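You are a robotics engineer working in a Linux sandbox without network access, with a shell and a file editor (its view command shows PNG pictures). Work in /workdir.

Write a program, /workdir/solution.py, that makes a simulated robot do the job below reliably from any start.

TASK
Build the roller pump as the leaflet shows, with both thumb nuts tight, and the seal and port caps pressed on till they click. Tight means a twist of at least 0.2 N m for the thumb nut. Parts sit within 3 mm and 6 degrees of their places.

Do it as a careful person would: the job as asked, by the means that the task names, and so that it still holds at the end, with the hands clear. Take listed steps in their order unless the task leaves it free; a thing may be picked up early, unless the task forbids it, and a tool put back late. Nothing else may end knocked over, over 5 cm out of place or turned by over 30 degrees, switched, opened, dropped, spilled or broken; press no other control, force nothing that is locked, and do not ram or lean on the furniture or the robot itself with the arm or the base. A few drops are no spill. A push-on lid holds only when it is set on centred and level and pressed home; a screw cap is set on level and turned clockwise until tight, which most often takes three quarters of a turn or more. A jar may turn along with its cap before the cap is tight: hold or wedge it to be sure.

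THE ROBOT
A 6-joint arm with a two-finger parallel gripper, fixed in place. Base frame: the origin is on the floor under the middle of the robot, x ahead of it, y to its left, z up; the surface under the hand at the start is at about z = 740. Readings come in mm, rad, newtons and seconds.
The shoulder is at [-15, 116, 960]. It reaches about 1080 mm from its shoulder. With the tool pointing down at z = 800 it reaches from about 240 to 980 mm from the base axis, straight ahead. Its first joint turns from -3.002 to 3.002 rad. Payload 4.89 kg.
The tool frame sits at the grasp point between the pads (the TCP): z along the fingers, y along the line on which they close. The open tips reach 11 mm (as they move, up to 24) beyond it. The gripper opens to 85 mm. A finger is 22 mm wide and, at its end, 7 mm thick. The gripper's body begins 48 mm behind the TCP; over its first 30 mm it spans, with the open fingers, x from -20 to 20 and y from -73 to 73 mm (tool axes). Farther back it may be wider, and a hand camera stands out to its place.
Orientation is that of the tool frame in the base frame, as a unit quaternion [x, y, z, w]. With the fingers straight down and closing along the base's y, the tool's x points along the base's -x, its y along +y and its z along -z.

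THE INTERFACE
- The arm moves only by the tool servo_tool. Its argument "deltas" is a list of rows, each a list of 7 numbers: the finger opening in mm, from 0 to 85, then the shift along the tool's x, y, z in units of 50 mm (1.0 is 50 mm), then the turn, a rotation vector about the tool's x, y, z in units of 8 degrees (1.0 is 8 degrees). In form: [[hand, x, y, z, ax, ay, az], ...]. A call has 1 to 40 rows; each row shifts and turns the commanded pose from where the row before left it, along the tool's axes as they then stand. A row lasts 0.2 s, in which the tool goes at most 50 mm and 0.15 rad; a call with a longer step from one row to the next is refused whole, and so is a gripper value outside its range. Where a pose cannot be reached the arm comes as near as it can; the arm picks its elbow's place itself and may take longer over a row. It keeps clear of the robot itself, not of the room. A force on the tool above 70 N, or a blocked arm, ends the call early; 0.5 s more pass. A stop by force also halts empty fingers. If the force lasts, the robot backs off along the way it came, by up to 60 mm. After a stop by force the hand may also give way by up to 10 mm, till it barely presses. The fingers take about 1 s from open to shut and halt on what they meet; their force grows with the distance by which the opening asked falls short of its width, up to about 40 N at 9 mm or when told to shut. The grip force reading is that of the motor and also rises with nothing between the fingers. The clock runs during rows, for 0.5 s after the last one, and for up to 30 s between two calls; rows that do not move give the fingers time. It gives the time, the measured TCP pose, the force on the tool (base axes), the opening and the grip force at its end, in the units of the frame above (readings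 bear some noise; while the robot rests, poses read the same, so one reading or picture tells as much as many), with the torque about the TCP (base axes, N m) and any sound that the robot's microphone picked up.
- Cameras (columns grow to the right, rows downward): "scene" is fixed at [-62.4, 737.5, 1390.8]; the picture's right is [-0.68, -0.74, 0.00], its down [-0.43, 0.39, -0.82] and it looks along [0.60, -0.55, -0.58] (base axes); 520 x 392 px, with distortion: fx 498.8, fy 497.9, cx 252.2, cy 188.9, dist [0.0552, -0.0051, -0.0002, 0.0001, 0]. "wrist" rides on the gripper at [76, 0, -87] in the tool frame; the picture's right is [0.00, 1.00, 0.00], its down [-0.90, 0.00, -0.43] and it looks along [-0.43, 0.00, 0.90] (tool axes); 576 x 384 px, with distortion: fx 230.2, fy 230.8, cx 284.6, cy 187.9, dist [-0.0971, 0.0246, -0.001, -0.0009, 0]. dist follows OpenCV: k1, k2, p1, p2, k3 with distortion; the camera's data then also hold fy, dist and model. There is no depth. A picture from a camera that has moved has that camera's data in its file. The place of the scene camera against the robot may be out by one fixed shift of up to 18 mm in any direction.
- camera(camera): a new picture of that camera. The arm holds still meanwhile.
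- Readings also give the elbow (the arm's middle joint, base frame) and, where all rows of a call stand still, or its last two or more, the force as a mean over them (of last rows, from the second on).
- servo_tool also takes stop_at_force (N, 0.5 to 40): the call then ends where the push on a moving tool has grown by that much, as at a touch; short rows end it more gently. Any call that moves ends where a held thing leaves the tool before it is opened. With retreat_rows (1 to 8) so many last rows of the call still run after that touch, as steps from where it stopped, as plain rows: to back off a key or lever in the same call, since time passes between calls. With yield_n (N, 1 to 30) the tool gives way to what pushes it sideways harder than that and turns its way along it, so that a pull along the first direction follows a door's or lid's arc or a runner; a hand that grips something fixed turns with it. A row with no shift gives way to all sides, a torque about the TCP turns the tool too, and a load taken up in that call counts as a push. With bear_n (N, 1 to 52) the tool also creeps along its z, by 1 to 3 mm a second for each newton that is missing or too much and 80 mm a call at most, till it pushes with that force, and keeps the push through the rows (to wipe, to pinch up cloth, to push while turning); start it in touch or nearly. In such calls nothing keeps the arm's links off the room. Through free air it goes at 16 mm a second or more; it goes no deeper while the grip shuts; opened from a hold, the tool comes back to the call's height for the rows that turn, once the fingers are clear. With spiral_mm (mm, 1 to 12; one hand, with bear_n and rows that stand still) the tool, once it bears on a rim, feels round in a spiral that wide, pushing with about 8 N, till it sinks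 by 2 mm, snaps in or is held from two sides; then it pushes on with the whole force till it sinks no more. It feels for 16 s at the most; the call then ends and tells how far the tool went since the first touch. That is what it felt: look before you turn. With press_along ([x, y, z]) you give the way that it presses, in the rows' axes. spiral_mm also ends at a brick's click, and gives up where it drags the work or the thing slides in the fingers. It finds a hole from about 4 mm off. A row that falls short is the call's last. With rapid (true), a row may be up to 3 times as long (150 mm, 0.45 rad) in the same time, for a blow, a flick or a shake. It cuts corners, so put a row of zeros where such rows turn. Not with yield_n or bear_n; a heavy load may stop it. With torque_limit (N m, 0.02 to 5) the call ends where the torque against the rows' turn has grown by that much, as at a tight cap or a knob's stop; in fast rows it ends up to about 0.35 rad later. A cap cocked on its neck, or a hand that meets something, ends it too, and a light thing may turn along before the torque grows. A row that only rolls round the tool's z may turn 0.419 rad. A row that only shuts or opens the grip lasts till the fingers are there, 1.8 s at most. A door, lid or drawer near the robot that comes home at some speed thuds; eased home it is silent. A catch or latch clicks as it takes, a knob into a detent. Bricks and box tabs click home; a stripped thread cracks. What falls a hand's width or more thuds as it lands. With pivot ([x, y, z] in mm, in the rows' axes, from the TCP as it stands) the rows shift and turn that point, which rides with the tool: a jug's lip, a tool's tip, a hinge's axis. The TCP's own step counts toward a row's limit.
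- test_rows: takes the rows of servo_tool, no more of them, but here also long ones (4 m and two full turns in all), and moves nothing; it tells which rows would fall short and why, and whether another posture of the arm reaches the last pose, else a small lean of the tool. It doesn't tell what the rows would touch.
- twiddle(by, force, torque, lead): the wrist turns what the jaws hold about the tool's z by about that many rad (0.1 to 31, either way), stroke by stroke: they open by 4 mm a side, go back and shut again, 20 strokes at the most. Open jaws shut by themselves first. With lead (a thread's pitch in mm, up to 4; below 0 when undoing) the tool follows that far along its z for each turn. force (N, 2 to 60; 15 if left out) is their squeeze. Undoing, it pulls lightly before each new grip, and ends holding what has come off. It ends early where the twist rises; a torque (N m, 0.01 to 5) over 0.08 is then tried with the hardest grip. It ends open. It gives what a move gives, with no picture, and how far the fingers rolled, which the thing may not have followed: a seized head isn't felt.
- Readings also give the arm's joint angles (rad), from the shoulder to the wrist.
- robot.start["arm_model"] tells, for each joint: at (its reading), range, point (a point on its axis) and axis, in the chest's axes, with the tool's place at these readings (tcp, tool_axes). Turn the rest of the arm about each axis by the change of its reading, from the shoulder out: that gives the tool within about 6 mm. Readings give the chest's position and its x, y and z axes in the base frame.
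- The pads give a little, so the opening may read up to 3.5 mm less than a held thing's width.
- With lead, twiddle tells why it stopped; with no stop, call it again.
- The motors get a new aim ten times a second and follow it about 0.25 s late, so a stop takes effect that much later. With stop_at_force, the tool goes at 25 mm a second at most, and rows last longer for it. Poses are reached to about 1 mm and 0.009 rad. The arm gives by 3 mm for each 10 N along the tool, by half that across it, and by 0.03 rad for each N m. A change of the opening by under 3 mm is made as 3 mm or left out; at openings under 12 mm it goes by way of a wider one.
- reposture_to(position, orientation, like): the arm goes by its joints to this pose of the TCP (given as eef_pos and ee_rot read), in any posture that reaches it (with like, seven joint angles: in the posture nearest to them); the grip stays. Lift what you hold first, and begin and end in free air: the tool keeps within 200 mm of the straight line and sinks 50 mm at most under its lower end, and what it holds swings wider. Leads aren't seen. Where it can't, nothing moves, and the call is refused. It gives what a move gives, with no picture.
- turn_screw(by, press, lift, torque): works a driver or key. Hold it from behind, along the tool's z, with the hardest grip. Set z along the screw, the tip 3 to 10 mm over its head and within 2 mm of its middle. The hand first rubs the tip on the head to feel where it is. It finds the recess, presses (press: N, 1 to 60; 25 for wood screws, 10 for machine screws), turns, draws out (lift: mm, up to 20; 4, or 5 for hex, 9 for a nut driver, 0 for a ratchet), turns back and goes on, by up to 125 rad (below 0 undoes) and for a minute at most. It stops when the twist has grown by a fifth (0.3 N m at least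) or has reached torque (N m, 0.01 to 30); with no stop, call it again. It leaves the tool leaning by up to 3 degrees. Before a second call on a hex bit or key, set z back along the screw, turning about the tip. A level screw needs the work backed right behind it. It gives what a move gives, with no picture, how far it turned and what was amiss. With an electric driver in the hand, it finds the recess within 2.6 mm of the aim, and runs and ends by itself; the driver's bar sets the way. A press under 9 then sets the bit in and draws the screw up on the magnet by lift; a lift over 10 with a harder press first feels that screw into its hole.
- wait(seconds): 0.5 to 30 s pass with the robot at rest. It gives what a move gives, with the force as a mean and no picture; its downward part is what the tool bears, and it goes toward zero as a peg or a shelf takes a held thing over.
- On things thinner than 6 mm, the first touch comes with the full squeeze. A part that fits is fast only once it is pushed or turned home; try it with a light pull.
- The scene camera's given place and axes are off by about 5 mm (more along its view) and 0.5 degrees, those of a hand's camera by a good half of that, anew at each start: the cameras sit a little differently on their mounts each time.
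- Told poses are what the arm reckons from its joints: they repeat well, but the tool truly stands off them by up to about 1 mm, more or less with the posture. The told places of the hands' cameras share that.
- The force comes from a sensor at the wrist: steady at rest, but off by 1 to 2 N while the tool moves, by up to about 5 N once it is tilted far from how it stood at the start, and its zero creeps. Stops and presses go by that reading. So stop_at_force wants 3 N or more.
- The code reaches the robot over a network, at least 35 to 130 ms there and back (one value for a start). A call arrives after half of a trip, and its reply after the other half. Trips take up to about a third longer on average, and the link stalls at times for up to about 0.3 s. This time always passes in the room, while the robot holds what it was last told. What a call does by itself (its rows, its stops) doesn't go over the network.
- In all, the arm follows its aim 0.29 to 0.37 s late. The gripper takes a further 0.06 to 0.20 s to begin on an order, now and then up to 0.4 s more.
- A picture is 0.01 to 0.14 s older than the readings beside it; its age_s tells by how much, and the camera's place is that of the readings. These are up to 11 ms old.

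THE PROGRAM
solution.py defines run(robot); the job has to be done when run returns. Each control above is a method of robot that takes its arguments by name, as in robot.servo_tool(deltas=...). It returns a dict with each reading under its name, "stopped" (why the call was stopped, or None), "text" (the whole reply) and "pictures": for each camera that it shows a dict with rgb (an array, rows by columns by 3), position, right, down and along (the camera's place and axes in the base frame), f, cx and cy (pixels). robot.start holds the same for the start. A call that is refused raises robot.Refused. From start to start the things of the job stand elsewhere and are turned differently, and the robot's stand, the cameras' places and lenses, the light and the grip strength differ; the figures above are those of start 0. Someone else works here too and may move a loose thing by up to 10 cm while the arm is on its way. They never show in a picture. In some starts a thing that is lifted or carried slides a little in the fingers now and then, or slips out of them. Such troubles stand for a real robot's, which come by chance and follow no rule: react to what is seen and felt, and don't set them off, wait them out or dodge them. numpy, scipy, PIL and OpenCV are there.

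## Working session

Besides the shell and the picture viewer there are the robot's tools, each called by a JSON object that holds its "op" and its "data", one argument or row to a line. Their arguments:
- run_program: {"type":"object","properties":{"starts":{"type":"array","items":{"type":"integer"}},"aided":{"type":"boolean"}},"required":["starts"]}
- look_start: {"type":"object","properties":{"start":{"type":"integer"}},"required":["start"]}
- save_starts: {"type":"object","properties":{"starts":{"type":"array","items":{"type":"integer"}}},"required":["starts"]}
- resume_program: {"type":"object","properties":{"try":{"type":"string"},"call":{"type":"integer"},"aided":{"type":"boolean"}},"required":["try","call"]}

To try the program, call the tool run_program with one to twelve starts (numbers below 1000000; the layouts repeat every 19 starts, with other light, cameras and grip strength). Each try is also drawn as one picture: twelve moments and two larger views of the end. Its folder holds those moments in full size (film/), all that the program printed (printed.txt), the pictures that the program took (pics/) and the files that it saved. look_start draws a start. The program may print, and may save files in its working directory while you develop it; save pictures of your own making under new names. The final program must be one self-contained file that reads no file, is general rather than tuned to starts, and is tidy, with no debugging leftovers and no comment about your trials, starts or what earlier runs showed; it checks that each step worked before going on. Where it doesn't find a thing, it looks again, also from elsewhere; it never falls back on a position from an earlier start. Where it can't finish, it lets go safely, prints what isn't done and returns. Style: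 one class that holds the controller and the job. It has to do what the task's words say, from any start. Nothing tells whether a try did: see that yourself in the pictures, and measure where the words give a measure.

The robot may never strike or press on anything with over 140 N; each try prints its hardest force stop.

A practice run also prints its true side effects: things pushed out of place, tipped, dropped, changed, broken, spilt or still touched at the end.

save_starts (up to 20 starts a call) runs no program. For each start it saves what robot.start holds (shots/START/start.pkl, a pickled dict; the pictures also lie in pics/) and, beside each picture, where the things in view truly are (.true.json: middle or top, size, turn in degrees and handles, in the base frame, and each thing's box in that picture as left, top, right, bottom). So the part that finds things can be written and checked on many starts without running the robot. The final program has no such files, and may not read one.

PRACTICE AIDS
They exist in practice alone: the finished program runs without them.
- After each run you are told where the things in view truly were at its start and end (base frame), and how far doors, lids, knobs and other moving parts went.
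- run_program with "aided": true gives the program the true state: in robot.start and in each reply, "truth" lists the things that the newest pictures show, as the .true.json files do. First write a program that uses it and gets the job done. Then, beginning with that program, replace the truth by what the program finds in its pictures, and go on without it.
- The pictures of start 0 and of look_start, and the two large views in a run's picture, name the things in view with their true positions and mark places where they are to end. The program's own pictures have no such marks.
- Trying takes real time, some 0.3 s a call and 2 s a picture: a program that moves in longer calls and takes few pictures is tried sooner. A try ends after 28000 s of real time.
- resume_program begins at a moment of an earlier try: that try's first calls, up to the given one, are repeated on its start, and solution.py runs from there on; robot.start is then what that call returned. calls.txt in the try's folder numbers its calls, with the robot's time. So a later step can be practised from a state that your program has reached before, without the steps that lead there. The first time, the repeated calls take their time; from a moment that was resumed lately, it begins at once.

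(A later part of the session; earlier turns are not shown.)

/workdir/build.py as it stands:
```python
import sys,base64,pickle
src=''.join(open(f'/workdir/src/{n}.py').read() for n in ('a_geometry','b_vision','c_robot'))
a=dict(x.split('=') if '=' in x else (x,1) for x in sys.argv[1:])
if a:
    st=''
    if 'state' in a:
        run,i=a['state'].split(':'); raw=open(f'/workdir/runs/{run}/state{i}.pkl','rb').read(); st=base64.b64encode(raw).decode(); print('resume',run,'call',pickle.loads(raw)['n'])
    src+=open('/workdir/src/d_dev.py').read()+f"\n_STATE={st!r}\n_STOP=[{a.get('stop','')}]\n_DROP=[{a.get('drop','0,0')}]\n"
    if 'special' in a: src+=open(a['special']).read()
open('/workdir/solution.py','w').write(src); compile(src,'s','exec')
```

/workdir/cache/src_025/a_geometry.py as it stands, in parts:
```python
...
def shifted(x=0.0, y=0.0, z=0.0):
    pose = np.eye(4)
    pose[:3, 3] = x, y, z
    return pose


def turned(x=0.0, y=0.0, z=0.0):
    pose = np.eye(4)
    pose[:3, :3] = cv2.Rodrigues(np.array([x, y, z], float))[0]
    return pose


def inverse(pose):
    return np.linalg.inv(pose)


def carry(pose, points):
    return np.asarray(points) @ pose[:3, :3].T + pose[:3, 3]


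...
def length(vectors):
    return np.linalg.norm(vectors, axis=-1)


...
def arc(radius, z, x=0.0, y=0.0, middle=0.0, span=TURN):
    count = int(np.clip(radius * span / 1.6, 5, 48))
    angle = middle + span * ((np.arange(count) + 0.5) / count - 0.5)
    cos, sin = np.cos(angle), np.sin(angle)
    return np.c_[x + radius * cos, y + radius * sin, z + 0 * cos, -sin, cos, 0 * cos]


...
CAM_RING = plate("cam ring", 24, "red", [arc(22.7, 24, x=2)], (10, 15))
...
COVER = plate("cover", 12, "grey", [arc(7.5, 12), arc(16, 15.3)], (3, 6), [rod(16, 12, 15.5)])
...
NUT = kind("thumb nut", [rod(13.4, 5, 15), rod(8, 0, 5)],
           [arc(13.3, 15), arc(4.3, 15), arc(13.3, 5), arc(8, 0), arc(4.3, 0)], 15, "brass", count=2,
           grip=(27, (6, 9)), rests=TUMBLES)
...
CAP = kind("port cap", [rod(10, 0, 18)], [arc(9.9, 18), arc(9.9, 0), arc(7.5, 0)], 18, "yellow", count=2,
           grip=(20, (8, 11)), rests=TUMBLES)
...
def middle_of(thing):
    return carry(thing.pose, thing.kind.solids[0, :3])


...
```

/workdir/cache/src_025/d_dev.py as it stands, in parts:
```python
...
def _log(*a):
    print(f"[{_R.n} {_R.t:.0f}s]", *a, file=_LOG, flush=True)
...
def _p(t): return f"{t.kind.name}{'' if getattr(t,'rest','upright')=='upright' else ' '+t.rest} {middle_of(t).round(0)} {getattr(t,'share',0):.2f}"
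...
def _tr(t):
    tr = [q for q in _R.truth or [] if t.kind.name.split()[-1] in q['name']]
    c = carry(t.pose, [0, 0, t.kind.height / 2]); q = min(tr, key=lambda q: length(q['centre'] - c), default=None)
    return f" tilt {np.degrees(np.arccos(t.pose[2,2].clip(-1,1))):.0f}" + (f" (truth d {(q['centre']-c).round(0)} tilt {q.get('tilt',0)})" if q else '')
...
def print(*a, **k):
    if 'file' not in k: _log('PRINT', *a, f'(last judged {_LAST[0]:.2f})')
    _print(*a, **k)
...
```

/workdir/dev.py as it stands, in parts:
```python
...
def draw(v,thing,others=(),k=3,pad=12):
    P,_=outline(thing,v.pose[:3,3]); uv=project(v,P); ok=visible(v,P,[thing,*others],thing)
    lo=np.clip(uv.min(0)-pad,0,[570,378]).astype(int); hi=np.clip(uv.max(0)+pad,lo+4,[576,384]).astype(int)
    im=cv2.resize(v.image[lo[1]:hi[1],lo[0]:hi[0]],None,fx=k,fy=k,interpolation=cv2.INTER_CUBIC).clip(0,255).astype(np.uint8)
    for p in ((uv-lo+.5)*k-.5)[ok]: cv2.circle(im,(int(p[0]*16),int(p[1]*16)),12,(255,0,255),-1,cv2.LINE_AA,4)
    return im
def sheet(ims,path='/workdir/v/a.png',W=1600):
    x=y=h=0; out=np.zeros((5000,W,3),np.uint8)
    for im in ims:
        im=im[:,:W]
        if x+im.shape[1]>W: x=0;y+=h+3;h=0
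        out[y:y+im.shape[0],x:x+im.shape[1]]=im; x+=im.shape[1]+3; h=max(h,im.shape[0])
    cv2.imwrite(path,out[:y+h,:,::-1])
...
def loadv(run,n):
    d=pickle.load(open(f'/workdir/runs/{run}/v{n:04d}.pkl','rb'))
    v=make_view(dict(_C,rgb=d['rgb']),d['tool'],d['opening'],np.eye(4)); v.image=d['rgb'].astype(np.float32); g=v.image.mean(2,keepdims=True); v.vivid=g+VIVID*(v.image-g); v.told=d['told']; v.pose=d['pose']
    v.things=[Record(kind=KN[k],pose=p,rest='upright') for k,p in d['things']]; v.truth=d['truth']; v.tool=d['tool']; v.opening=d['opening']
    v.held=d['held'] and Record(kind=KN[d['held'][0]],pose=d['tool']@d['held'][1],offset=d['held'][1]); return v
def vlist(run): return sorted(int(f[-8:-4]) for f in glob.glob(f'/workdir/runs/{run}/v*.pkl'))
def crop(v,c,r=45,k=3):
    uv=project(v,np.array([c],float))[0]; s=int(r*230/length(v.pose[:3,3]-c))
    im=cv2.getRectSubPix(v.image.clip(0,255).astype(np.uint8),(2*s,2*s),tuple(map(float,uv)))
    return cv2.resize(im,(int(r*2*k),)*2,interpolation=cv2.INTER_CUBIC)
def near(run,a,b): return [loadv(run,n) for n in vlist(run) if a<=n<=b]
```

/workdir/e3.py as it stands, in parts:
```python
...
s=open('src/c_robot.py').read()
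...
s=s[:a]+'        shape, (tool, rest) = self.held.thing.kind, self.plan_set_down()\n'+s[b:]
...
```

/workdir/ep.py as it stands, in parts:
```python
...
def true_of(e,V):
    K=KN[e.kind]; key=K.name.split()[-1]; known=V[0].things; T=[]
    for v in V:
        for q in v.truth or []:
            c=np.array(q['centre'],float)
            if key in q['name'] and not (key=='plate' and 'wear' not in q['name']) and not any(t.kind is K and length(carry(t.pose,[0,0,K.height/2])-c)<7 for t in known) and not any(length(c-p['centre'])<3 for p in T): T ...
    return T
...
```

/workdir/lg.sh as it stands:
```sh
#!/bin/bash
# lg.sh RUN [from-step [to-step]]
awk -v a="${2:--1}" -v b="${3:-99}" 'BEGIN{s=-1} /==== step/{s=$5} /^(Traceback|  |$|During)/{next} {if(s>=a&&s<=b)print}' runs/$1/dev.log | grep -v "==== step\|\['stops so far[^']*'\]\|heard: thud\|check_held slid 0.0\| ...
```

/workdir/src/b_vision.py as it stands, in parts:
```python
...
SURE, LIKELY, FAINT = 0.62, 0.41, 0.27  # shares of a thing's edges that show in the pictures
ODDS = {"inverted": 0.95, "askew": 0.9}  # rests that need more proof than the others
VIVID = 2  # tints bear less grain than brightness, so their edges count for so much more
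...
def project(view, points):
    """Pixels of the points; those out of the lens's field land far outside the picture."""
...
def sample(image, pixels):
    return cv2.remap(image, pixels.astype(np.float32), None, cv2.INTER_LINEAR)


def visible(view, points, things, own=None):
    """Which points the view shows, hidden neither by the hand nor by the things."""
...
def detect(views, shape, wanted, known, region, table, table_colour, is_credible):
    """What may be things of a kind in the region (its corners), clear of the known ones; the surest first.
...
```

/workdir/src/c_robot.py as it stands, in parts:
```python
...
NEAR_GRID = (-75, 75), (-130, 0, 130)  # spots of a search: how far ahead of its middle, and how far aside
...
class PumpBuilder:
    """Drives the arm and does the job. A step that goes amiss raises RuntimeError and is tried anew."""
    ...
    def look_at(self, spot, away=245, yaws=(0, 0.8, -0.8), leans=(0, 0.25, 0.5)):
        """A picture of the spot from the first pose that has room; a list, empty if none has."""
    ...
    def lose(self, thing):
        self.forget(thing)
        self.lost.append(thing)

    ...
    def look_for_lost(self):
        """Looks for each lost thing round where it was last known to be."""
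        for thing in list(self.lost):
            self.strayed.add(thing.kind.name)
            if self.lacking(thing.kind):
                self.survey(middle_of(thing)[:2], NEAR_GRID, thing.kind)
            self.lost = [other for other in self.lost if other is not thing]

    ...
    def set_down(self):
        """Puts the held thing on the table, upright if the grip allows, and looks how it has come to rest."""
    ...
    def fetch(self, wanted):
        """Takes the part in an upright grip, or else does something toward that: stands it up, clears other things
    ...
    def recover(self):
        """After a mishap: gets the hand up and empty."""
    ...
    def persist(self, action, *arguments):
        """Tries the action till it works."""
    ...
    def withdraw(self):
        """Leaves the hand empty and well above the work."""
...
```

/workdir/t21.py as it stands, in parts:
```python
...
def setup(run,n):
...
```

```bash
cd /workdir && cat > x.py <<'E'
from t21 import *
e,V,K,G,known,b,sc=setup('46',1075); T=true_of(e,V); c=np.array(T[0]['centre'])
f=detect(G,K,1,known,(c[:2]-25,c[:2]+25),*sc[1:],b.is_credible)[0]
V=near(e.run,1041,1134); ims=[]
for v in V:
    eye=carry(inverse(f.pose),v.pose[:3,3])-[0,0,9]
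    if length(eye)>330 or not visible(v,c[None],known)[0]: continue
    z=18 if eye[2]>0 else 0
    r=[sample(v.image,project(v,carry(f.pose,arc(rr,z)[:,:3]))[None])[0][:,1].mean() for rr in (3,8.7)]
    print(f'{length(eye):.0f} cos {eye[2]/length(eye):.2f}',np.round(r),end=' | '); ims.append(crop(v,c,22,4))
sheet(ims)
E
python3 x.py
```

```text
257 cos 0.16 [107.  98.] | 290 cos -0.39 [76. 81.] | 270 cos 0.05 [122. 117.] | 192 cos 0.25 [83. 87.] | 192 cos 0.29 [86. 95.] | 192 cos -0.17 [87. 83.] | 191 cos -0.24 [80. 88.] | 276 cos 0.14 [109.  95.] | 268 cos 0.07 [108. 102.] | 268 cos -0.10 [98. 93.] | 277 cos -0.21 [82. 89.] | 274 cos -0.17 [92. 88.] | 274 cos -0.24 [73. 78.] | 289 cos -0.39 [76. 81.] | 305 cos -0.47 [65. 74.] | 175 cos 0.32 [83. 94.] | 266 cos 0.20 [67. 67.] | 281 cos -0.26 [83. 89.] | 284 cos -0.35 [78. 89.] | 269 cos 0.11 [91. 91.] | 281 cos 0.56 [55. 61.] | 254 cos 0.31 [89. 78.] | 240 cos 0.25 [102.  90.] | 232 cos 0.06 [81. 84.] | 239 cos -0.07 [99. 99.] | 207 cos -0.18 [92. 94.] | 209 cos 0.38 [78. 64.] | 197 cos 0.09 [50. 55.] | 189 cos 0.18 [61. 64.] | 
```

View /workdir/v/a.png

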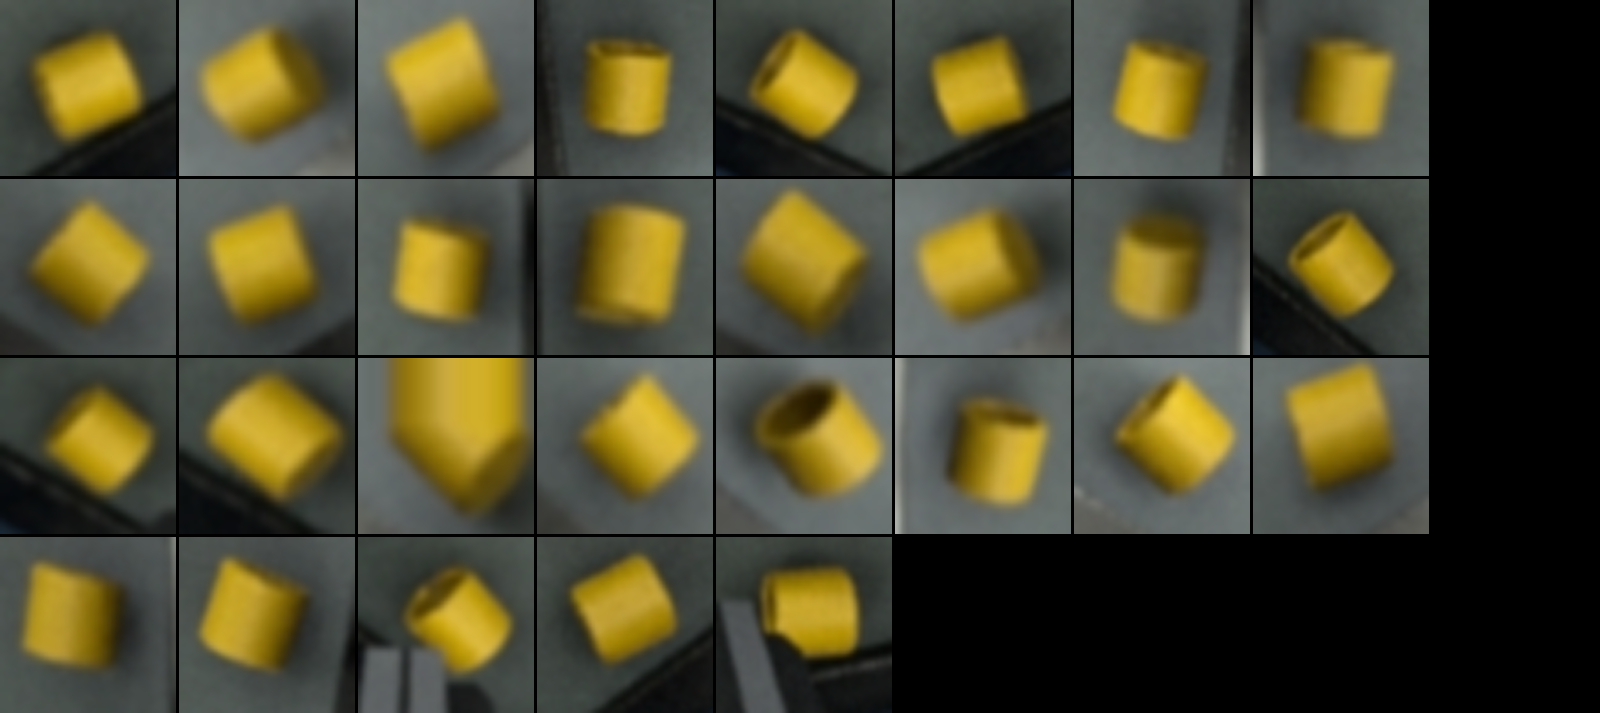

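```bash
cd /workdir && cat s1.py && grep -n "def identify" -A8 src/b_vision.py
```

```text
def _scen(s):
    def tr(t):
        s.look_for_lost()
    def get(k): return max((t for t in s.loose if t.kind is k), key=lambda t: t.share)
    def safe(name, f):
        _log('#### scenario', name)
        try: f()
        except (RuntimeError, LookupError, ValueError, s.robot.Refused) as e:
            _log('SCEN FAIL', repr(e)); s.recover()
    def dragit(k, t=None):
        t = t or get(k); a = middle_of(t); ok = s.drag(t); b = middle_of(t); s.look_for_lost()
        c = min((middle_of(o) for o in s.loose if o.kind is k), key=lambda m: length(m - b))
        _log('DRAGGED', k.name, ok, 'from', a.round(0), 'hand', (b - a).round(0), 'thing', (c - a).round(0))
    def hold(k):
        for _ in range(6):
            s.look_for_lost()
            if s.fetch(s.find(k)): return
    def put(k, x, y, z=0, lie=False):
        hold(k); t = s.held.thing; hd = inverse(s.held.offset)
        C = [(s.body.pose @ shifted(x, y, z + 1) @ turned(z=a) @ hd, None) for a in np.linspace(0, TURN, 24, False)]
        if lie: C = [(s.body.pose @ shifted(x, y, z + 6) @ turned(y=0.6) @ turned(z=a) @ hd, None) for a in np.linspace(0, TURN, 24, False)]
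        T = s.best_pose(C, s.held.width + 7, 0.3)[0]
        s.travel(shifted(z=25) @ T); s.move(T); t = s.let_go(); s.rise(40); s.lose(t); s.look_for_lost()
        return min((o for o in s.loose if o.kind is k), key=lambda o: length(middle_of(o) - middle_of(t)))
    def nut():
        job = LEAFLET_STEPS[14]; s.to_do = [job]; hold(NUT); s.insert(job); t = s.held.thing; s.held = None
        s.read(s.robot.twiddle(by=12, lead=THREAD_PITCH, torque=NUT_TORQUE)); s.aim, s.hand = s.tool.copy(), s.reading['opening']
        t.pose = s.tool @ shifted(z=0) @ inverse(s.tool) @ shifted(z=-2.4) @ t.pose; t.rest, t.share = 'stuck', 1.0
        s.rise(30); s.loose.append(t); _log('under', s.job_under(t) is not None, t.pose[2, 3] - s.table)
        s.job_under = lambda t: True
        s.fetch(t); del s.job_under; s.set_down()
    safe('cover', lambda: (hold(COVER), s.set_down()))
    safe('washer', lambda: dragit(WASHER, put(WASHER, 70, -63)))
    safe('washer again', lambda: (hold(WASHER), s.set_down()))
    safe('dowel', lambda: dragit(DOWEL, put(DOWEL, -40, -75, lie=True)))
    safe('nut', nut)
    safe('ring', lambda: dragit(CAM_RING))
    safe('bushing', lambda: dragit(BUSHING))
def _build(s):
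    s.persist(s.get_bearings); s.persist(s.take_stock); _scen(s); s.withdraw()
PumpBuilder.build = _build
318:def identify(views, thing, others, table_colour, slack=2.0):
319-    """Gives the thing the pose, rest and share of that of its look-alikes which the views bear out best."""
320-    copies = look_alikes(thing)
321-    for copy in copies:
322-        copy.share = judge(views, copy, others, table_colour, slack)
323-    vars(thing).update(vars(max(copies, key=lambda copy: copy.share)))
324-
325-
326-def floors(shape, things, table):
```

```bash
cd /workdir && cat > s2.py <<'E'

def _scen(s):
    def get(k): return max((t for t in s.loose if t.kind is k), key=lambda t: t.share)
    def safe(name, f):
        _log('#### scenario', name)
        try: f()
        except (RuntimeError, LookupError, ValueError, s.robot.Refused) as e:
            _log('SCEN FAIL', repr(e)); s.recover()
    def nearest(k, c): return min((o for o in s.loose if o.kind is k), key=lambda o: length(middle_of(o) - c))
    def stand(t):
        for _ in range(6):
            if s.fetch(t): s.set_down(); return t
            c = middle_of(t); s.look_for_lost(); t = nearest(t.kind, c)
    def flip(k):
        global look_alikes
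        real = look_alikes; look_alikes = lambda t: real(t)[:1]
        try:
            t = get(k); t.pose = t.pose @ shifted(z=k.height) @ turned(x=np.pi); t.rest = 'inverted'
            s.fetch(t)
            if not k.tops:
                for yaws in ((1.5, 1), (-1.5, -1)): s.look_at(middle_of(t), 190, yaws)
                for x, y in product(*NEAR_GRID): s.look_at(middle_of(t) + [x, y, 0])
            s.fetch(t)
        finally: look_alikes = real
        _log('FLIPPED', _p(t), _tr(t)); c = middle_of(t)
        s.lost = []; s.lose(t); s.look_for_lost(); t = nearest(k, c); _log('FOUND', _p(t), _tr(t))
        t = stand(t); _log('STOOD', _p(t), _tr(t))
    for k in (CAP, NUT, COVER, CAM_RING): safe(k.name, lambda: flip(k))
def _build(s):
    s.persist(s.get_bearings); s.persist(s.take_stock); _scen(s); s.withdraw()
PumpBuilder.build = _build
E
python3 build.py dev special=s2.py
(export OMP_NUM_THREADS=1; sed -n 1,40p t3.py)
```

```text
from dev import *
NAME={'dowel':'pump dowel','bushing':'bronze bushing','wear plate':'brass wear plate','cam ring':'cam ring','rotor':'pump rotor','roller':'pump roller','cover':'pump cover','washer':'thick washer','thumb nut':'thumb nut','port cap':'port cap','seal':'shaft seal'}
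for s in map(int,sys.argv[1:]):
    V=load(s); t0=time.time()
    _,kn,mount,ref=pickle.load(open(f'/tmp/det{s}.pkl','rb'))
    for v in V['high']+V['low']: v.pose=v.told@mount
    known=[Record(kind=k,pose=p) for k,p in zip((BODY,TRAY,STAND,LEAFLET),kn)]
    b=kn[0][:2,3]; out=[]
    for K in PARTS:
        F=detect(V['low'],K,K.count,known,(b-[270,700],b+[330,560]),kn[0][2,3],ref,lambda t:True); R=F[K.count:]; F=[t for t in F[:K.count] if t.share>LIKELY]; known+=F
        if R and F and R[0].share>F[-1].share-0.2: out.append(f'rival {K.name} {R[0].rest} {R[0].share:.2f}/{F[-1].share:.2f} {carry(inverse(kn[0]),middle_of(R[0])).round(0)}')
        for th in F:
            m=carry(th.pose,[0,0,K.height/2]); T=[t for t in TRUTH[s] if t['name']==NAME[K.name] and length(m-t['centre'])<4.5]
            nT=sum(t['name']==NAME[K.name] for t in TRUTH[s])
            if th.share<0.5 or th.rest!='upright' or (not T and nT==K.count): out.append(f"{K.name} {th.rest} {th.share:.2f} {'ok' if T else '??'} {m.round(0)}")
        if len(F)<K.count: out.append(f'MISSING {K.name} {K.count-len(F)}')
    print(s,f'{time.time()-t0:.0f}s',' | '.join(out),flush=True)
    pickle.dump([(k.kind.name,k.pose,getattr(k,'rest','upright')) for k in known],open(f'/tmp/map{s}.pkl','wb'))
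```

{"op": "run_program", "data": {
  "starts": [53,54,55],
  "aided": true
}}

```text
start 53: the program ran to its end; ended at 1071 s after 433 calls; force stops 0; side effects: none; picture: runs/026_start53/film.png
truly, at the start (base frame, mm): bronze bushing middle [869.0, 124.0, 747.0], turned -88.0 degrees; pump dowel middle [737.0, 401.0, 773.0], turned -72.0 degrees; pump dowel middle [790.0, 233.0, 773.0], turned -72.0 degrees; pump rotor middle [575.0, 315.0, 782.0], turned -122.0 degrees; pump roller middle [722.0, 52.0, 760.0], turned -27.0 degrees; pump roller middle [858.0, 158.0, 752.0], turned -48.0 degrees; pump roller middle [616.0, 404.0, 752.0], turned 132.0 degrees; pump roller middle [832.0, 91.0, 746.0], turned -88.0 degrees; pump roller middle [876.0, 245.0, 752.0], turned -102.0 degrees; brass wear plate middle [587.0, -247.0, 756.0], turned -86.0 degrees; cam ring middle [738.0, -205.0, 752.0], turned 87.0 degrees; pump cover middle [610.0, -64.0, 748.0], turned 51.0 degrees; thick washer middle [593.0, -339.0, 756.0], turned -86.0 degrees; thick washer middle [596.0, -389.0, 756.0], turned -86.0 degrees; thumb nut middle [867.0, -319.0, 747.0], turned 102.0 degrees; port cap middle [635.0, -472.0, 749.0], turned 165.0 degrees
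truly, at the end (base frame, mm): bronze bushing middle [869.0, 124.0, 747.0], turned -88.0 degrees; pump dowel middle [737.0, 401.0, 773.0], turned -72.0 degrees; pump dowel middle [790.0, 233.0, 773.0], turned -72.0 degrees; pump rotor middle [575.0, 315.0, 782.0], turned -122.0 degrees; pump roller middle [722.0, 52.0, 760.0], turned -27.0 degrees; pump roller middle [858.0, 158.0, 752.0], turned -48.0 degrees; pump roller middle [616.0, 404.0, 752.0], turned 132.0 degrees; pump roller middle [832.0, 91.0, 746.0], turned -88.0 degrees; pump roller middle [876.0, 245.0, 752.0], turned -102.0 degrees; brass wear plate middle [587.0, -247.0, 756.0], turned -86.0 degrees; cam ring middle [740.0, -200.0, 752.0], turned 150.0 degrees; pump cover middle [580.0, -80.0, 748.0], turned -30.0 degrees; thick washer middle [593.0, -339.0, 756.0], turned -86.0 degrees; thick washer middle [596.0, -389.0, 756.0], turned -86.0 degrees; thumb nut middle [790.0, -366.0, 747.0], turned 133.0 degrees; port cap middle [652.0, -364.0, 749.0], turned 0.0 degrees

start 54: the program ran to its end; ended at 743 s after 335 calls; force stops 0; side effects: rp roller4 on the floor; picture: runs/026_start54/film.png
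truly, at the start (base frame, mm): bronze bushing middle [489.0, 248.0, 759.0], turned -118.0 degrees; pump dowel middle [650.0, 563.0, 773.0], turned -90.0 degrees; pump dowel middle [650.0, 387.0, 773.0], turned -90.0 degrees; pump rotor middle [522.0, 374.0, 782.0], turned 158.0 degrees; pump roller middle [761.0, 407.0, 752.0], turned -126.0 degrees; pump roller middle [623.0, 609.0, 752.0], turned -160.0 degrees; pump roller middle [823.0, 242.0, 752.0], turned 32.0 degrees; pump roller middle [514.0, 607.0, 752.0], turned 75.0 degrees; pump roller middle [494.0, 135.0, 752.0], turned -149.0 degrees; brass wear plate middle [678.0, -53.0, 756.0], turned -116.0 degrees; cam ring middle [617.0, 142.0, 752.0], turned -97.0 degrees; pump cover middle [514.0, 231.0, 748.0], turned -67.0 degrees; thick washer middle [638.0, -136.0, 756.0], turned -116.0 degrees; thick washer middle [616.0, -181.0, 756.0], turned -116.0 degrees; thumb nut middle [718.0, -281.0, 747.0], turned -168.0 degrees; port cap middle [501.0, 77.0, 749.0], turned -91.0 degrees
truly, at the end (base frame, mm): bronze bushing middle [570.0, 320.0, 747.0], turned -52.0 degrees; pump dowel middle [650.0, 563.0, 773.0], turned -90.0 degrees; pump dowel middle [650.0, 387.0, 773.0], turned -90.0 degrees; pump rotor middle [522.0, 374.0, 782.0], turned 158.0 degrees; pump roller middle [761.0, 407.0, 752.0], turned -126.0 degrees; pump roller middle [623.0, 609.0, 752.0], turned -160.0 degrees; pump roller middle [823.0, 242.0, 752.0], turned 32.0 degrees; pump roller middle [514.0, 607.0, 752.0], turned 75.0 degrees; brass wear plate middle [678.0, -53.0, 756.0], turned -116.0 degrees; cam ring middle [541.0, 148.0, 759.0], turned -142.0 degrees; pump cover middle [514.0, 231.0, 748.0], turned -67.0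 degrees; thick washer middle [638.0, -136.0, 756.0], turned -116.0 degrees; thick washer middle [616.0, -181.0, 756.0], turned -116.0 degrees; thumb nut middle [718.0, -281.0, 747.0], turned -168.0 degrees; port cap middle [530.0, 80.0, 749.0], turned 148.0 degrees; thumb nut middle [531.0, -159.0, 747.0], turned -128.0 degrees

start 55: the program ran to its end; ended at 906 s after 375 calls; force stops 0; side effects: none; picture: runs/026_start55/film.png
truly, at the start (base frame, mm): bronze bushing middle [418.0, 282.0, 747.0], turned 81.0 degrees; pump dowel middle [701.0, 588.0, 773.0], turned -114.0 degrees; pump dowel middle [629.0, 427.0, 773.0], turned -114.0 degrees; pump rotor middle [472.0, 431.0, 782.0], turned -90.0 degrees; pump roller middle [464.0, 321.0, 752.0], turned 119.0 degrees; pump roller middle [615.0, 204.0, 760.0], turned -64.0 degrees; pump roller middle [529.0, 633.0, 752.0], turned 10.0 degrees; pump roller middle [480.0, 492.0, 752.0], turned -113.0 degrees; pump roller middle [787.0, 265.0, 752.0], turned 112.0 degrees; brass wear plate middle [480.0, -48.0, 756.0], turned -87.0 degrees; cam ring middle [683.0, -35.0, 752.0], turned 70.0 degrees; pump cover middle [761.0, 149.0, 748.0], turned 109.0 degrees; thick washer middle [485.0, -140.0, 756.0], turned -87.0 degrees; thick washer middle [487.0, -189.0, 756.0], turned -87.0 degrees; thumb nut middle [635.0, -167.0, 747.0], turned -130.0 degrees; port cap middle [698.0, -153.0, 749.0], turned 127.0 degrees
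truly, at the end (base frame, mm):
```

```bash
cd /workdir && W=190 ./lg.sh 026_start54 | tail -n +3 | grep -v "pick share" ; echo; W=150 ./lg.sh 026_start53 | grep "####\|FLIP\|FOUND\|STOOD\|PRINT\|FAIL\|closer"; echo;  W=150 ./lg.sh 026_start55 | grep "####\|FLIP\|FOUND\|STOOD\|PRINT\|FAIL\|closer"
```

```text
[33] get_bearings pump body [710 200 763] 0.83 | leaflet leaning [990 189 872] 0.77 | parts board [652 475 750] 0.98 | plate rest [656 -98 743] 0.92
[79] look_closer roller [623 609 752] 0.48 tilt 0 (truth d [ 0 -0 0] tilt 0)
[83] look_closer roller lying [725 -24 760] 0.32 tilt 90 (truth d [-231 159 -8] tilt 0)
[87] look_closer roller lying [664 -2 760] 0.16 tilt 90 (truth d [-170 137 -8] tilt 0)
[91] look_closer roller lying [663 314 754] 0.30 tilt 90 (truth d [98 93 -2] tilt 0)
[91] survey [710 200] 21 spots for None, 19 loose, lacking []: roller [623 609 752] 0.48
[91] #### scenario port cap
[91] plan_grip port cap inverted [501 76 749] 0.91 lean 45 w 20 +16 tool in thing [ -6.8 -15.8 -8.8]
[111] look_closer port cap lying [531 78 750] 0.90 tilt 90 (truth d [0 0 0] tilt 90)
[127] plan_grip port cap lying [531 78 750] 0.90 lean 45 w 20 +16 tool in thing [ -6.6 -15.2 25.3]
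[143] look_closer port cap [530 79 749] 0.90 tilt 0 (truth d [-0 -0 0] tilt 180)
[143] FLIPPED port cap [530 79 749] 0.90 tilt 0 (truth d [-0 -0 0] tilt 180)
[159] look_closer port cap [530 79 749] 0.90 tilt 0 (truth d [-0 -0 0] tilt 180)
[159] survey [530 79] 6 spots for port cap, 19 loose, lacking []: roller [623 609 752] 0.48
[159] FOUND port cap [530 79 749] 0.90 tilt 0 (truth d [-0 -0 0] tilt 180)
[159] plan_grip port cap [530 79 749] 0.90 lean 0 w 20 +16 tool in thing [ 0 -0 32.4]
[179] look_closer port cap [530 80 749] 0.89 tilt 0 (truth d [-0 0 0] tilt 180)
[179] STOOD port cap [530 80 749] 0.89 tilt 0 (truth d [-0 0 0] tilt 180)
[179] #### scenario thumb nut
[179] plan_grip thumb nut inverted [ 516 -180 745] 0.86 lean 45 w 27 +16 tool in thing [ -9.5 -14.1 -11.7]
[199] look_closer thumb nut lying [ 530 -161 753] 0.16 tilt 90 (truth d [ 187 -118 -6] tilt 0)
[199] set_down lost 1
[215] plan_grip thumb nut lying [ 530 -161 753] 0.16 lean 45 w 27 +16 tool in thing [ -7.9 -11.5 25.2]
[231] look_closer thumb nut [ 531 -161 750] 0.60 tilt 0 (truth d [ 187 -120 -0] tilt 0)
[231] set_down lost 1
[231] FLIPPED thumb nut [ 531 -161 750] 0.60 tilt 0 (truth d [ 187 -120 -0] tilt 0)
[247] look_closer thumb nut inverted [ 531 -161 745] 0.75 tilt 180 (truth d [ 187 -120 -0] tilt 0)
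[247] survey [ 531 -161] 6 spots for thumb nut, 19 loose, lacking []: roller [623 609 752] 0.48 | thumb nut inverted [ 531 -161 745] 0.75
[247] FOUND thumb nut inverted [ 531 -161 745] 0.75 tilt 180 (truth d [ 187 -120 -0] tilt 0)
[247] plan_grip thumb nut inverted [ 531 -161 745] 0.75 lean 45 w 27 +16 tool in thing [ 9.5 14.1 -11.7]
[263] look_closer thumb nut lying [ 529 -161 753] 0.44 tilt 90 (truth d [ 188 -118 -6] tilt 0)
[263] plan_grip thumb nut lying [ 529 -161 753] 0.44 lean 45 w 27 +16 tool in thing [ 7.8 11.6 25.2]
[282] look_closer thumb nut [ 531 -161 750] 0.84 tilt 0 (truth d [ 187 -120 -0] tilt 0)
[282] plan_grip thumb nut [ 531 -161 750] 0.84 lean 0 w 27 +16 tool in thing [-0 0 30.2]
[298] look_closer thumb nut [ 531 -160 750] 0.79 tilt 0 (truth d [ 187 -121 -0] tilt 0)
[298] STOOD thumb nut [ 531 -160 750] 0.79 tilt 0 (truth d [ 187 -121 -0] tilt 0)
[298] #### scenario cover
[298] plan_grip bushing [490 248 759] 0.89 lean 0 w 20 +16 tool in thing [ 0 0 30.4]
[316] look_closer bushing [570 320 747] 0.96 tilt 0 (truth d [-0 0 0] tilt 0)
[316] plan_grip cover inverted [514 231 749] 0.87 lean 45 w 55 +16 tool in thing [-14.2 -0 -8.4]
[319] SCEN FAIL RuntimeError("the cover isn't where it was")
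[320] #### scenario cam ring
[320] plan_grip cam ring inverted [618 142 752] 0.98 lean 45 w 55 +7 tool in thing [14.2 0 0.1]
[332] LOST cam ring at [ 78 -90 100] in body; body [710 200]
[332] SCEN FAIL RuntimeError('the cam ring slipped')
[335] END

[83] look_closer roller [721 53 759] 0.73 tilt 0 (truth d [ 1 -1 1] tilt 0)
[83] #### scenario port cap
[99] look_closer port cap lying [ 700 -400 749] 0.87 tilt 90 (truth d [ 1 -0 1] tilt 90)
[131] look_closer port cap [ 701 -399 748] 0.95 tilt 0 (truth d [ 0 -0 1] tilt 180)
[131] FLIPPED port cap [ 701 -399 748] 0.95 tilt 0 (truth d [ 0 -0 1] tilt 180)
[147] look_closer port cap [ 701 -399 748] 0.94 tilt 0 (truth d [ 0 -0 1] tilt 180)
[147] FOUND port cap [ 701 -399 748] 0.94 tilt 0 (truth d [ 0 -0 1] tilt 180)
[150] SCEN FAIL RuntimeError("the port cap isn't where it was")
[151] #### scenario thumb nut
[167] look_closer thumb nut lying [ 781 -360 753] 0.30 tilt 90 (truth d [-0 -0 1] tilt 90)
[199] look_closer thumb nut [ 781 -359 749] 0.64 tilt 0 (truth d [ 1 -1 0] tilt 180)
[199] FLIPPED thumb nut [ 781 -359 749] 0.64 tilt 0 (truth d [ 1 -1 0] tilt 180)
[215] look_closer thumb nut inverted [ 781 -359 744] 0.77 tilt 180 (truth d [ 1 -1 0] tilt 180)
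[215] FOUND thumb nut inverted [ 781 -359 744] 0.77 tilt 180 (truth d [ 1 -1 0] tilt 180)
[227] SCEN FAIL RuntimeError('the fingers missed the thumb nut')
[228] #### scenario cover
[259] look_closer cover [580 -80 745] 0.35 tilt 0 (truth d [ 0 -1 1] tilt 180)
[259] FLIPPED cover [580 -80 745] 0.35 tilt 0 (truth d [ 0 -1 1] tilt 180)
[275] look_closer cover inverted [580 -80 749] 0.94 tilt 180 (truth d [ 0 -1 1] tilt 180)
[279] look_closer thumb nut lying [ 563 -190 759] 0.14 tilt 90 (truth d [ 227 -179 -12] tilt 180)
[283] look_closer thumb nut lying [ 487 -314 753] 0.08 tilt 90 (truth d [306 -51 -6] tilt 180)
[287] look_closer thumb nut lying [ 563 -203 767] 0.20 tilt 90 (truth d [ 227 -161 -20] tilt 180)
[287] FOUND cover inverted [580 -80 749] 0.94 tilt 180 (truth d [ 0 -1 1] tilt 180)
[319] look_closer cover [581 -80 745] 0.98 tilt 0 (truth d [ 0 -0 1] tilt 0)
[335] look_closer cover [580 -80 745] 0.97 tilt 0 (truth d [ 0 -0 1] tilt 0)
[335] STOOD cover [580 -80 745] 0.97 tilt 0 (truth d [ 0 -0 1] tilt 0)
[335] #### scenario cam ring
[368] look_closer cam ring [ 741 -199 751] 0.83 tilt 0
[368] FLIPPED cam ring [ 741 -199 751] 0.83 tilt 0
[384] look_closer cam ring inverted [ 741 -199 751] 0.94 tilt 180
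[384] FOUND cam ring inverted [ 741 -199 751] 0.94 tilt 180
[412] look_closer cam ring [ 739 -202 751] 0.99 tilt 0 (truth d [ 0 -0 1] tilt 0)
[431] look_closer cam ring [ 740 -200 751] 0.99 tilt 0 (truth d [ 0 -0 1] tilt 0)
[431] STOOD cam ring [ 740 -200 751] 0.99 tilt 0 (truth d [ 0 -0 1] tilt 0)

[79] look_closer roller [616 204 760] 0.50 tilt 0 (truth d [-1 -0 0] tilt 0)
[83] look_closer roller lying [458 -6 752] 0.05 tilt 90 (truth d [157 210 8] tilt 0)
[87] look_closer roller lying [ 412 -451 746] 0.40 tilt 90 (truth d [203 655 14] tilt 0)
[91] look_closer roller [724 530 772] 0.10 tilt 0 (truth d [-195 103 -20] tilt 0)
[91] #### scenario port cap
[107] look_closer port cap lying [ 602 -120 750] 0.89 tilt 90 (truth d [-1 -0 0] tilt 90)
[139] look_closer port cap [ 600 -118 749] 0.92 tilt 0 (truth d [-0 -0 0] tilt 180)
[139] FLIPPED port cap [ 600 -118 749] 0.92 tilt 0 (truth d [-0 -0 0] tilt 180)
[155] look_closer port cap [ 600 -118 749] 0.91 tilt 0 (truth d [-0 -0 0] tilt 180)
[155] FOUND port cap [ 600 -118 749] 0.91 tilt 0 (truth d [-0 -0 0] tilt 180)
[171] look_closer port cap [ 600 -119 749] 0.88 tilt 0 (truth d [-0 0 0] tilt 180)
[171] STOOD port cap [ 600 -119 749] 0.88 tilt 0 (truth d [-0 0 0] tilt 180)
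[171] #### scenario thumb nut
[191] look_closer thumb nut lying [ 642 -160 753] 0.33 tilt 90 (truth d [-1 -0 1] tilt 90)
[223] look_closer thumb nut [ 641 -160 750] 0.67 tilt 0
[223] FLIPPED thumb nut [ 641 -160 750] 0.67 tilt 0
[239] look_closer thumb nut inverted [ 641 -160 745] 0.75 tilt 180
[247] look_closer thumb nut askew [660 113 784] 0.00 tilt 94
[255] look_closer thumb nut askew [ 604 -118 742] 0.28 tilt 156
[255] FOUND thumb nut inverted [ 641 -160 745] 0.75 tilt 180
[262] SCEN FAIL RuntimeError('the thumb nut slipped')
[263] #### scenario cover
[279] look_closer cover inverted [760 360 749] 0.48 tilt 180
[282] SCEN FAIL RuntimeError("the cover isn't where it was")
[283] #### scenario cam ring
[313] look_closer cam ring [682 -40 752] 0.83 tilt 0
[313] FLIPPED cam ring [682 -40 752] 0.83 tilt 0
[329] look_closer cam ring inverted [682 -40 752] 0.94 tilt 180
[329] FOUND cam ring inverted [682 -40 752] 0.94 tilt 180
[356] look_closer cam ring [682 -40 752] 0.98 tilt 0
[373] look_closer cam ring [681 -40 752] 0.97 tilt 0
[373] STOOD cam ring [681 -40 752] 0.97 tilt 0
```

```bash
cd /workdir && tail -n 8 runs/026_start54/dev.log | cut -c1-260; tail -n 16 runs/026_start54/calls.txt | cut -c1-200; ls runs/026_start54/film
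```

```text
[320 712s] #### scenario cam ring
[320 712s] plan_grip cam ring inverted [618. 142. 752.] 0.98 lean 45 roll -1.86 span 422 w 55 +7 tool in thing [14.2  0.   0.1]
[331 731s] pick share 0.64 w 55.0 offset [-10.4   0.   10.2]
[332 736s]    reply servo_tool [] ['heard: thud', 'stopped in row 18: the held thing left the tool; the commanded pose is now the measured one'] w 14.4 F [-0.5, -0.5, 0.1]
[332 736s] LOST cam ring at [ 78. -90. 100.] in body; body [710. 200.]
[332 736s] SCEN FAIL RuntimeError('the cam ring slipped')
[333 738s]    reply servo_tool [] ['heard: thud, thud, thud, thud'] w 0.0 F [0.6, -0.9, -0.9]
[335 743s] END
320 711.6 s servo_tool
321 712.6 s servo_tool
322 720.1 s servo_tool
323 720.1 s camera
324 721.6 s servo_tool
325 722.7 s servo_tool
326 723.7 s servo_tool
327 724.8 s servo_tool
328 725.9 s servo_tool
329 727.7 s servo_tool
330 729.6 s servo_tool
331 731.2 s servo_tool
332 735.9 s servo_tool
333 738.3 s servo_tool
334 739.8 s servo_tool
335 742.6 s servo_tool
00_0s.png
01_27s.png
02_53s.png
03_82s.png
04_108s.png
05_175s.png
06_227s.png
07_289s.png
08_388s.png
09_487s.png
10_615s.png
11_743s.png
```

View /workdir/runs/026_start54/film.png

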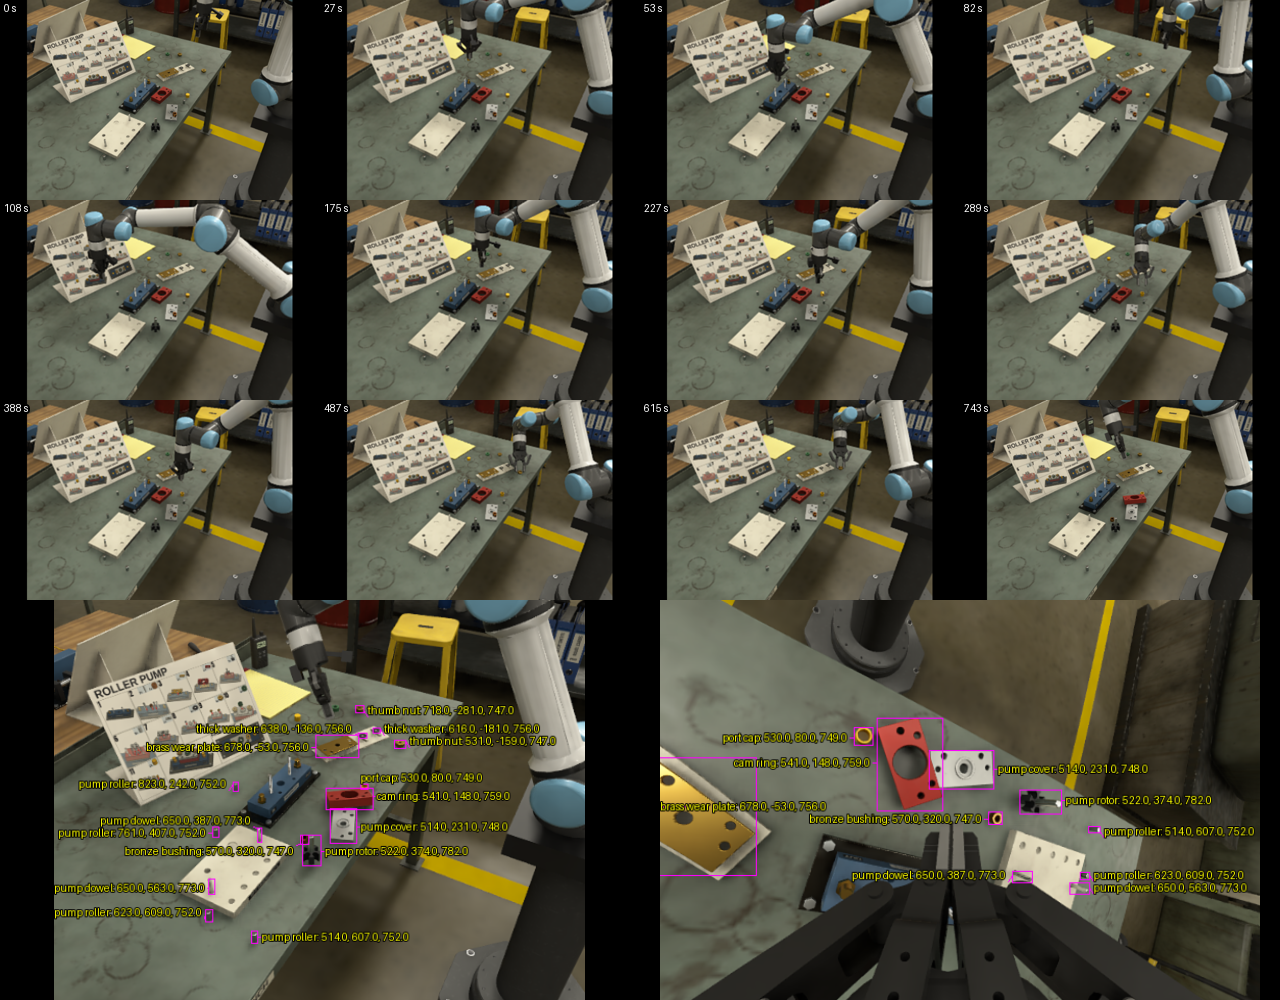

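```bash
cd /workdir && cat > x.py <<'E'
from ep import *
ims=[]
for run,a,b_,K in (('026_start53',128,147,CAP),('026_start54',140,159,CAP),('026_start53',164,171,NUT),('026_start54',196,203,NUT),('026_start55',188,195,NUT),('026_start53',212,215,NUT),('026_start54',244,247,NUT),('026_start54',295,298,NUT)):
    V=near(run,a,b_); last=loadv(run,[n for n in vlist(run) if n>b_][0]); c=V[0].tool[:3,3]
    t=min((k for k in last.things if k.kind is K),key=lambda k:length(middle_of(k)-c))
    for v in V[:2]: ims.append(draw(v,t,[],5,8) ); ims.append(crop(v,middle_of(t),22,4))
sheet(ims)
E
python3 x.py
```

```text
(no output)
```

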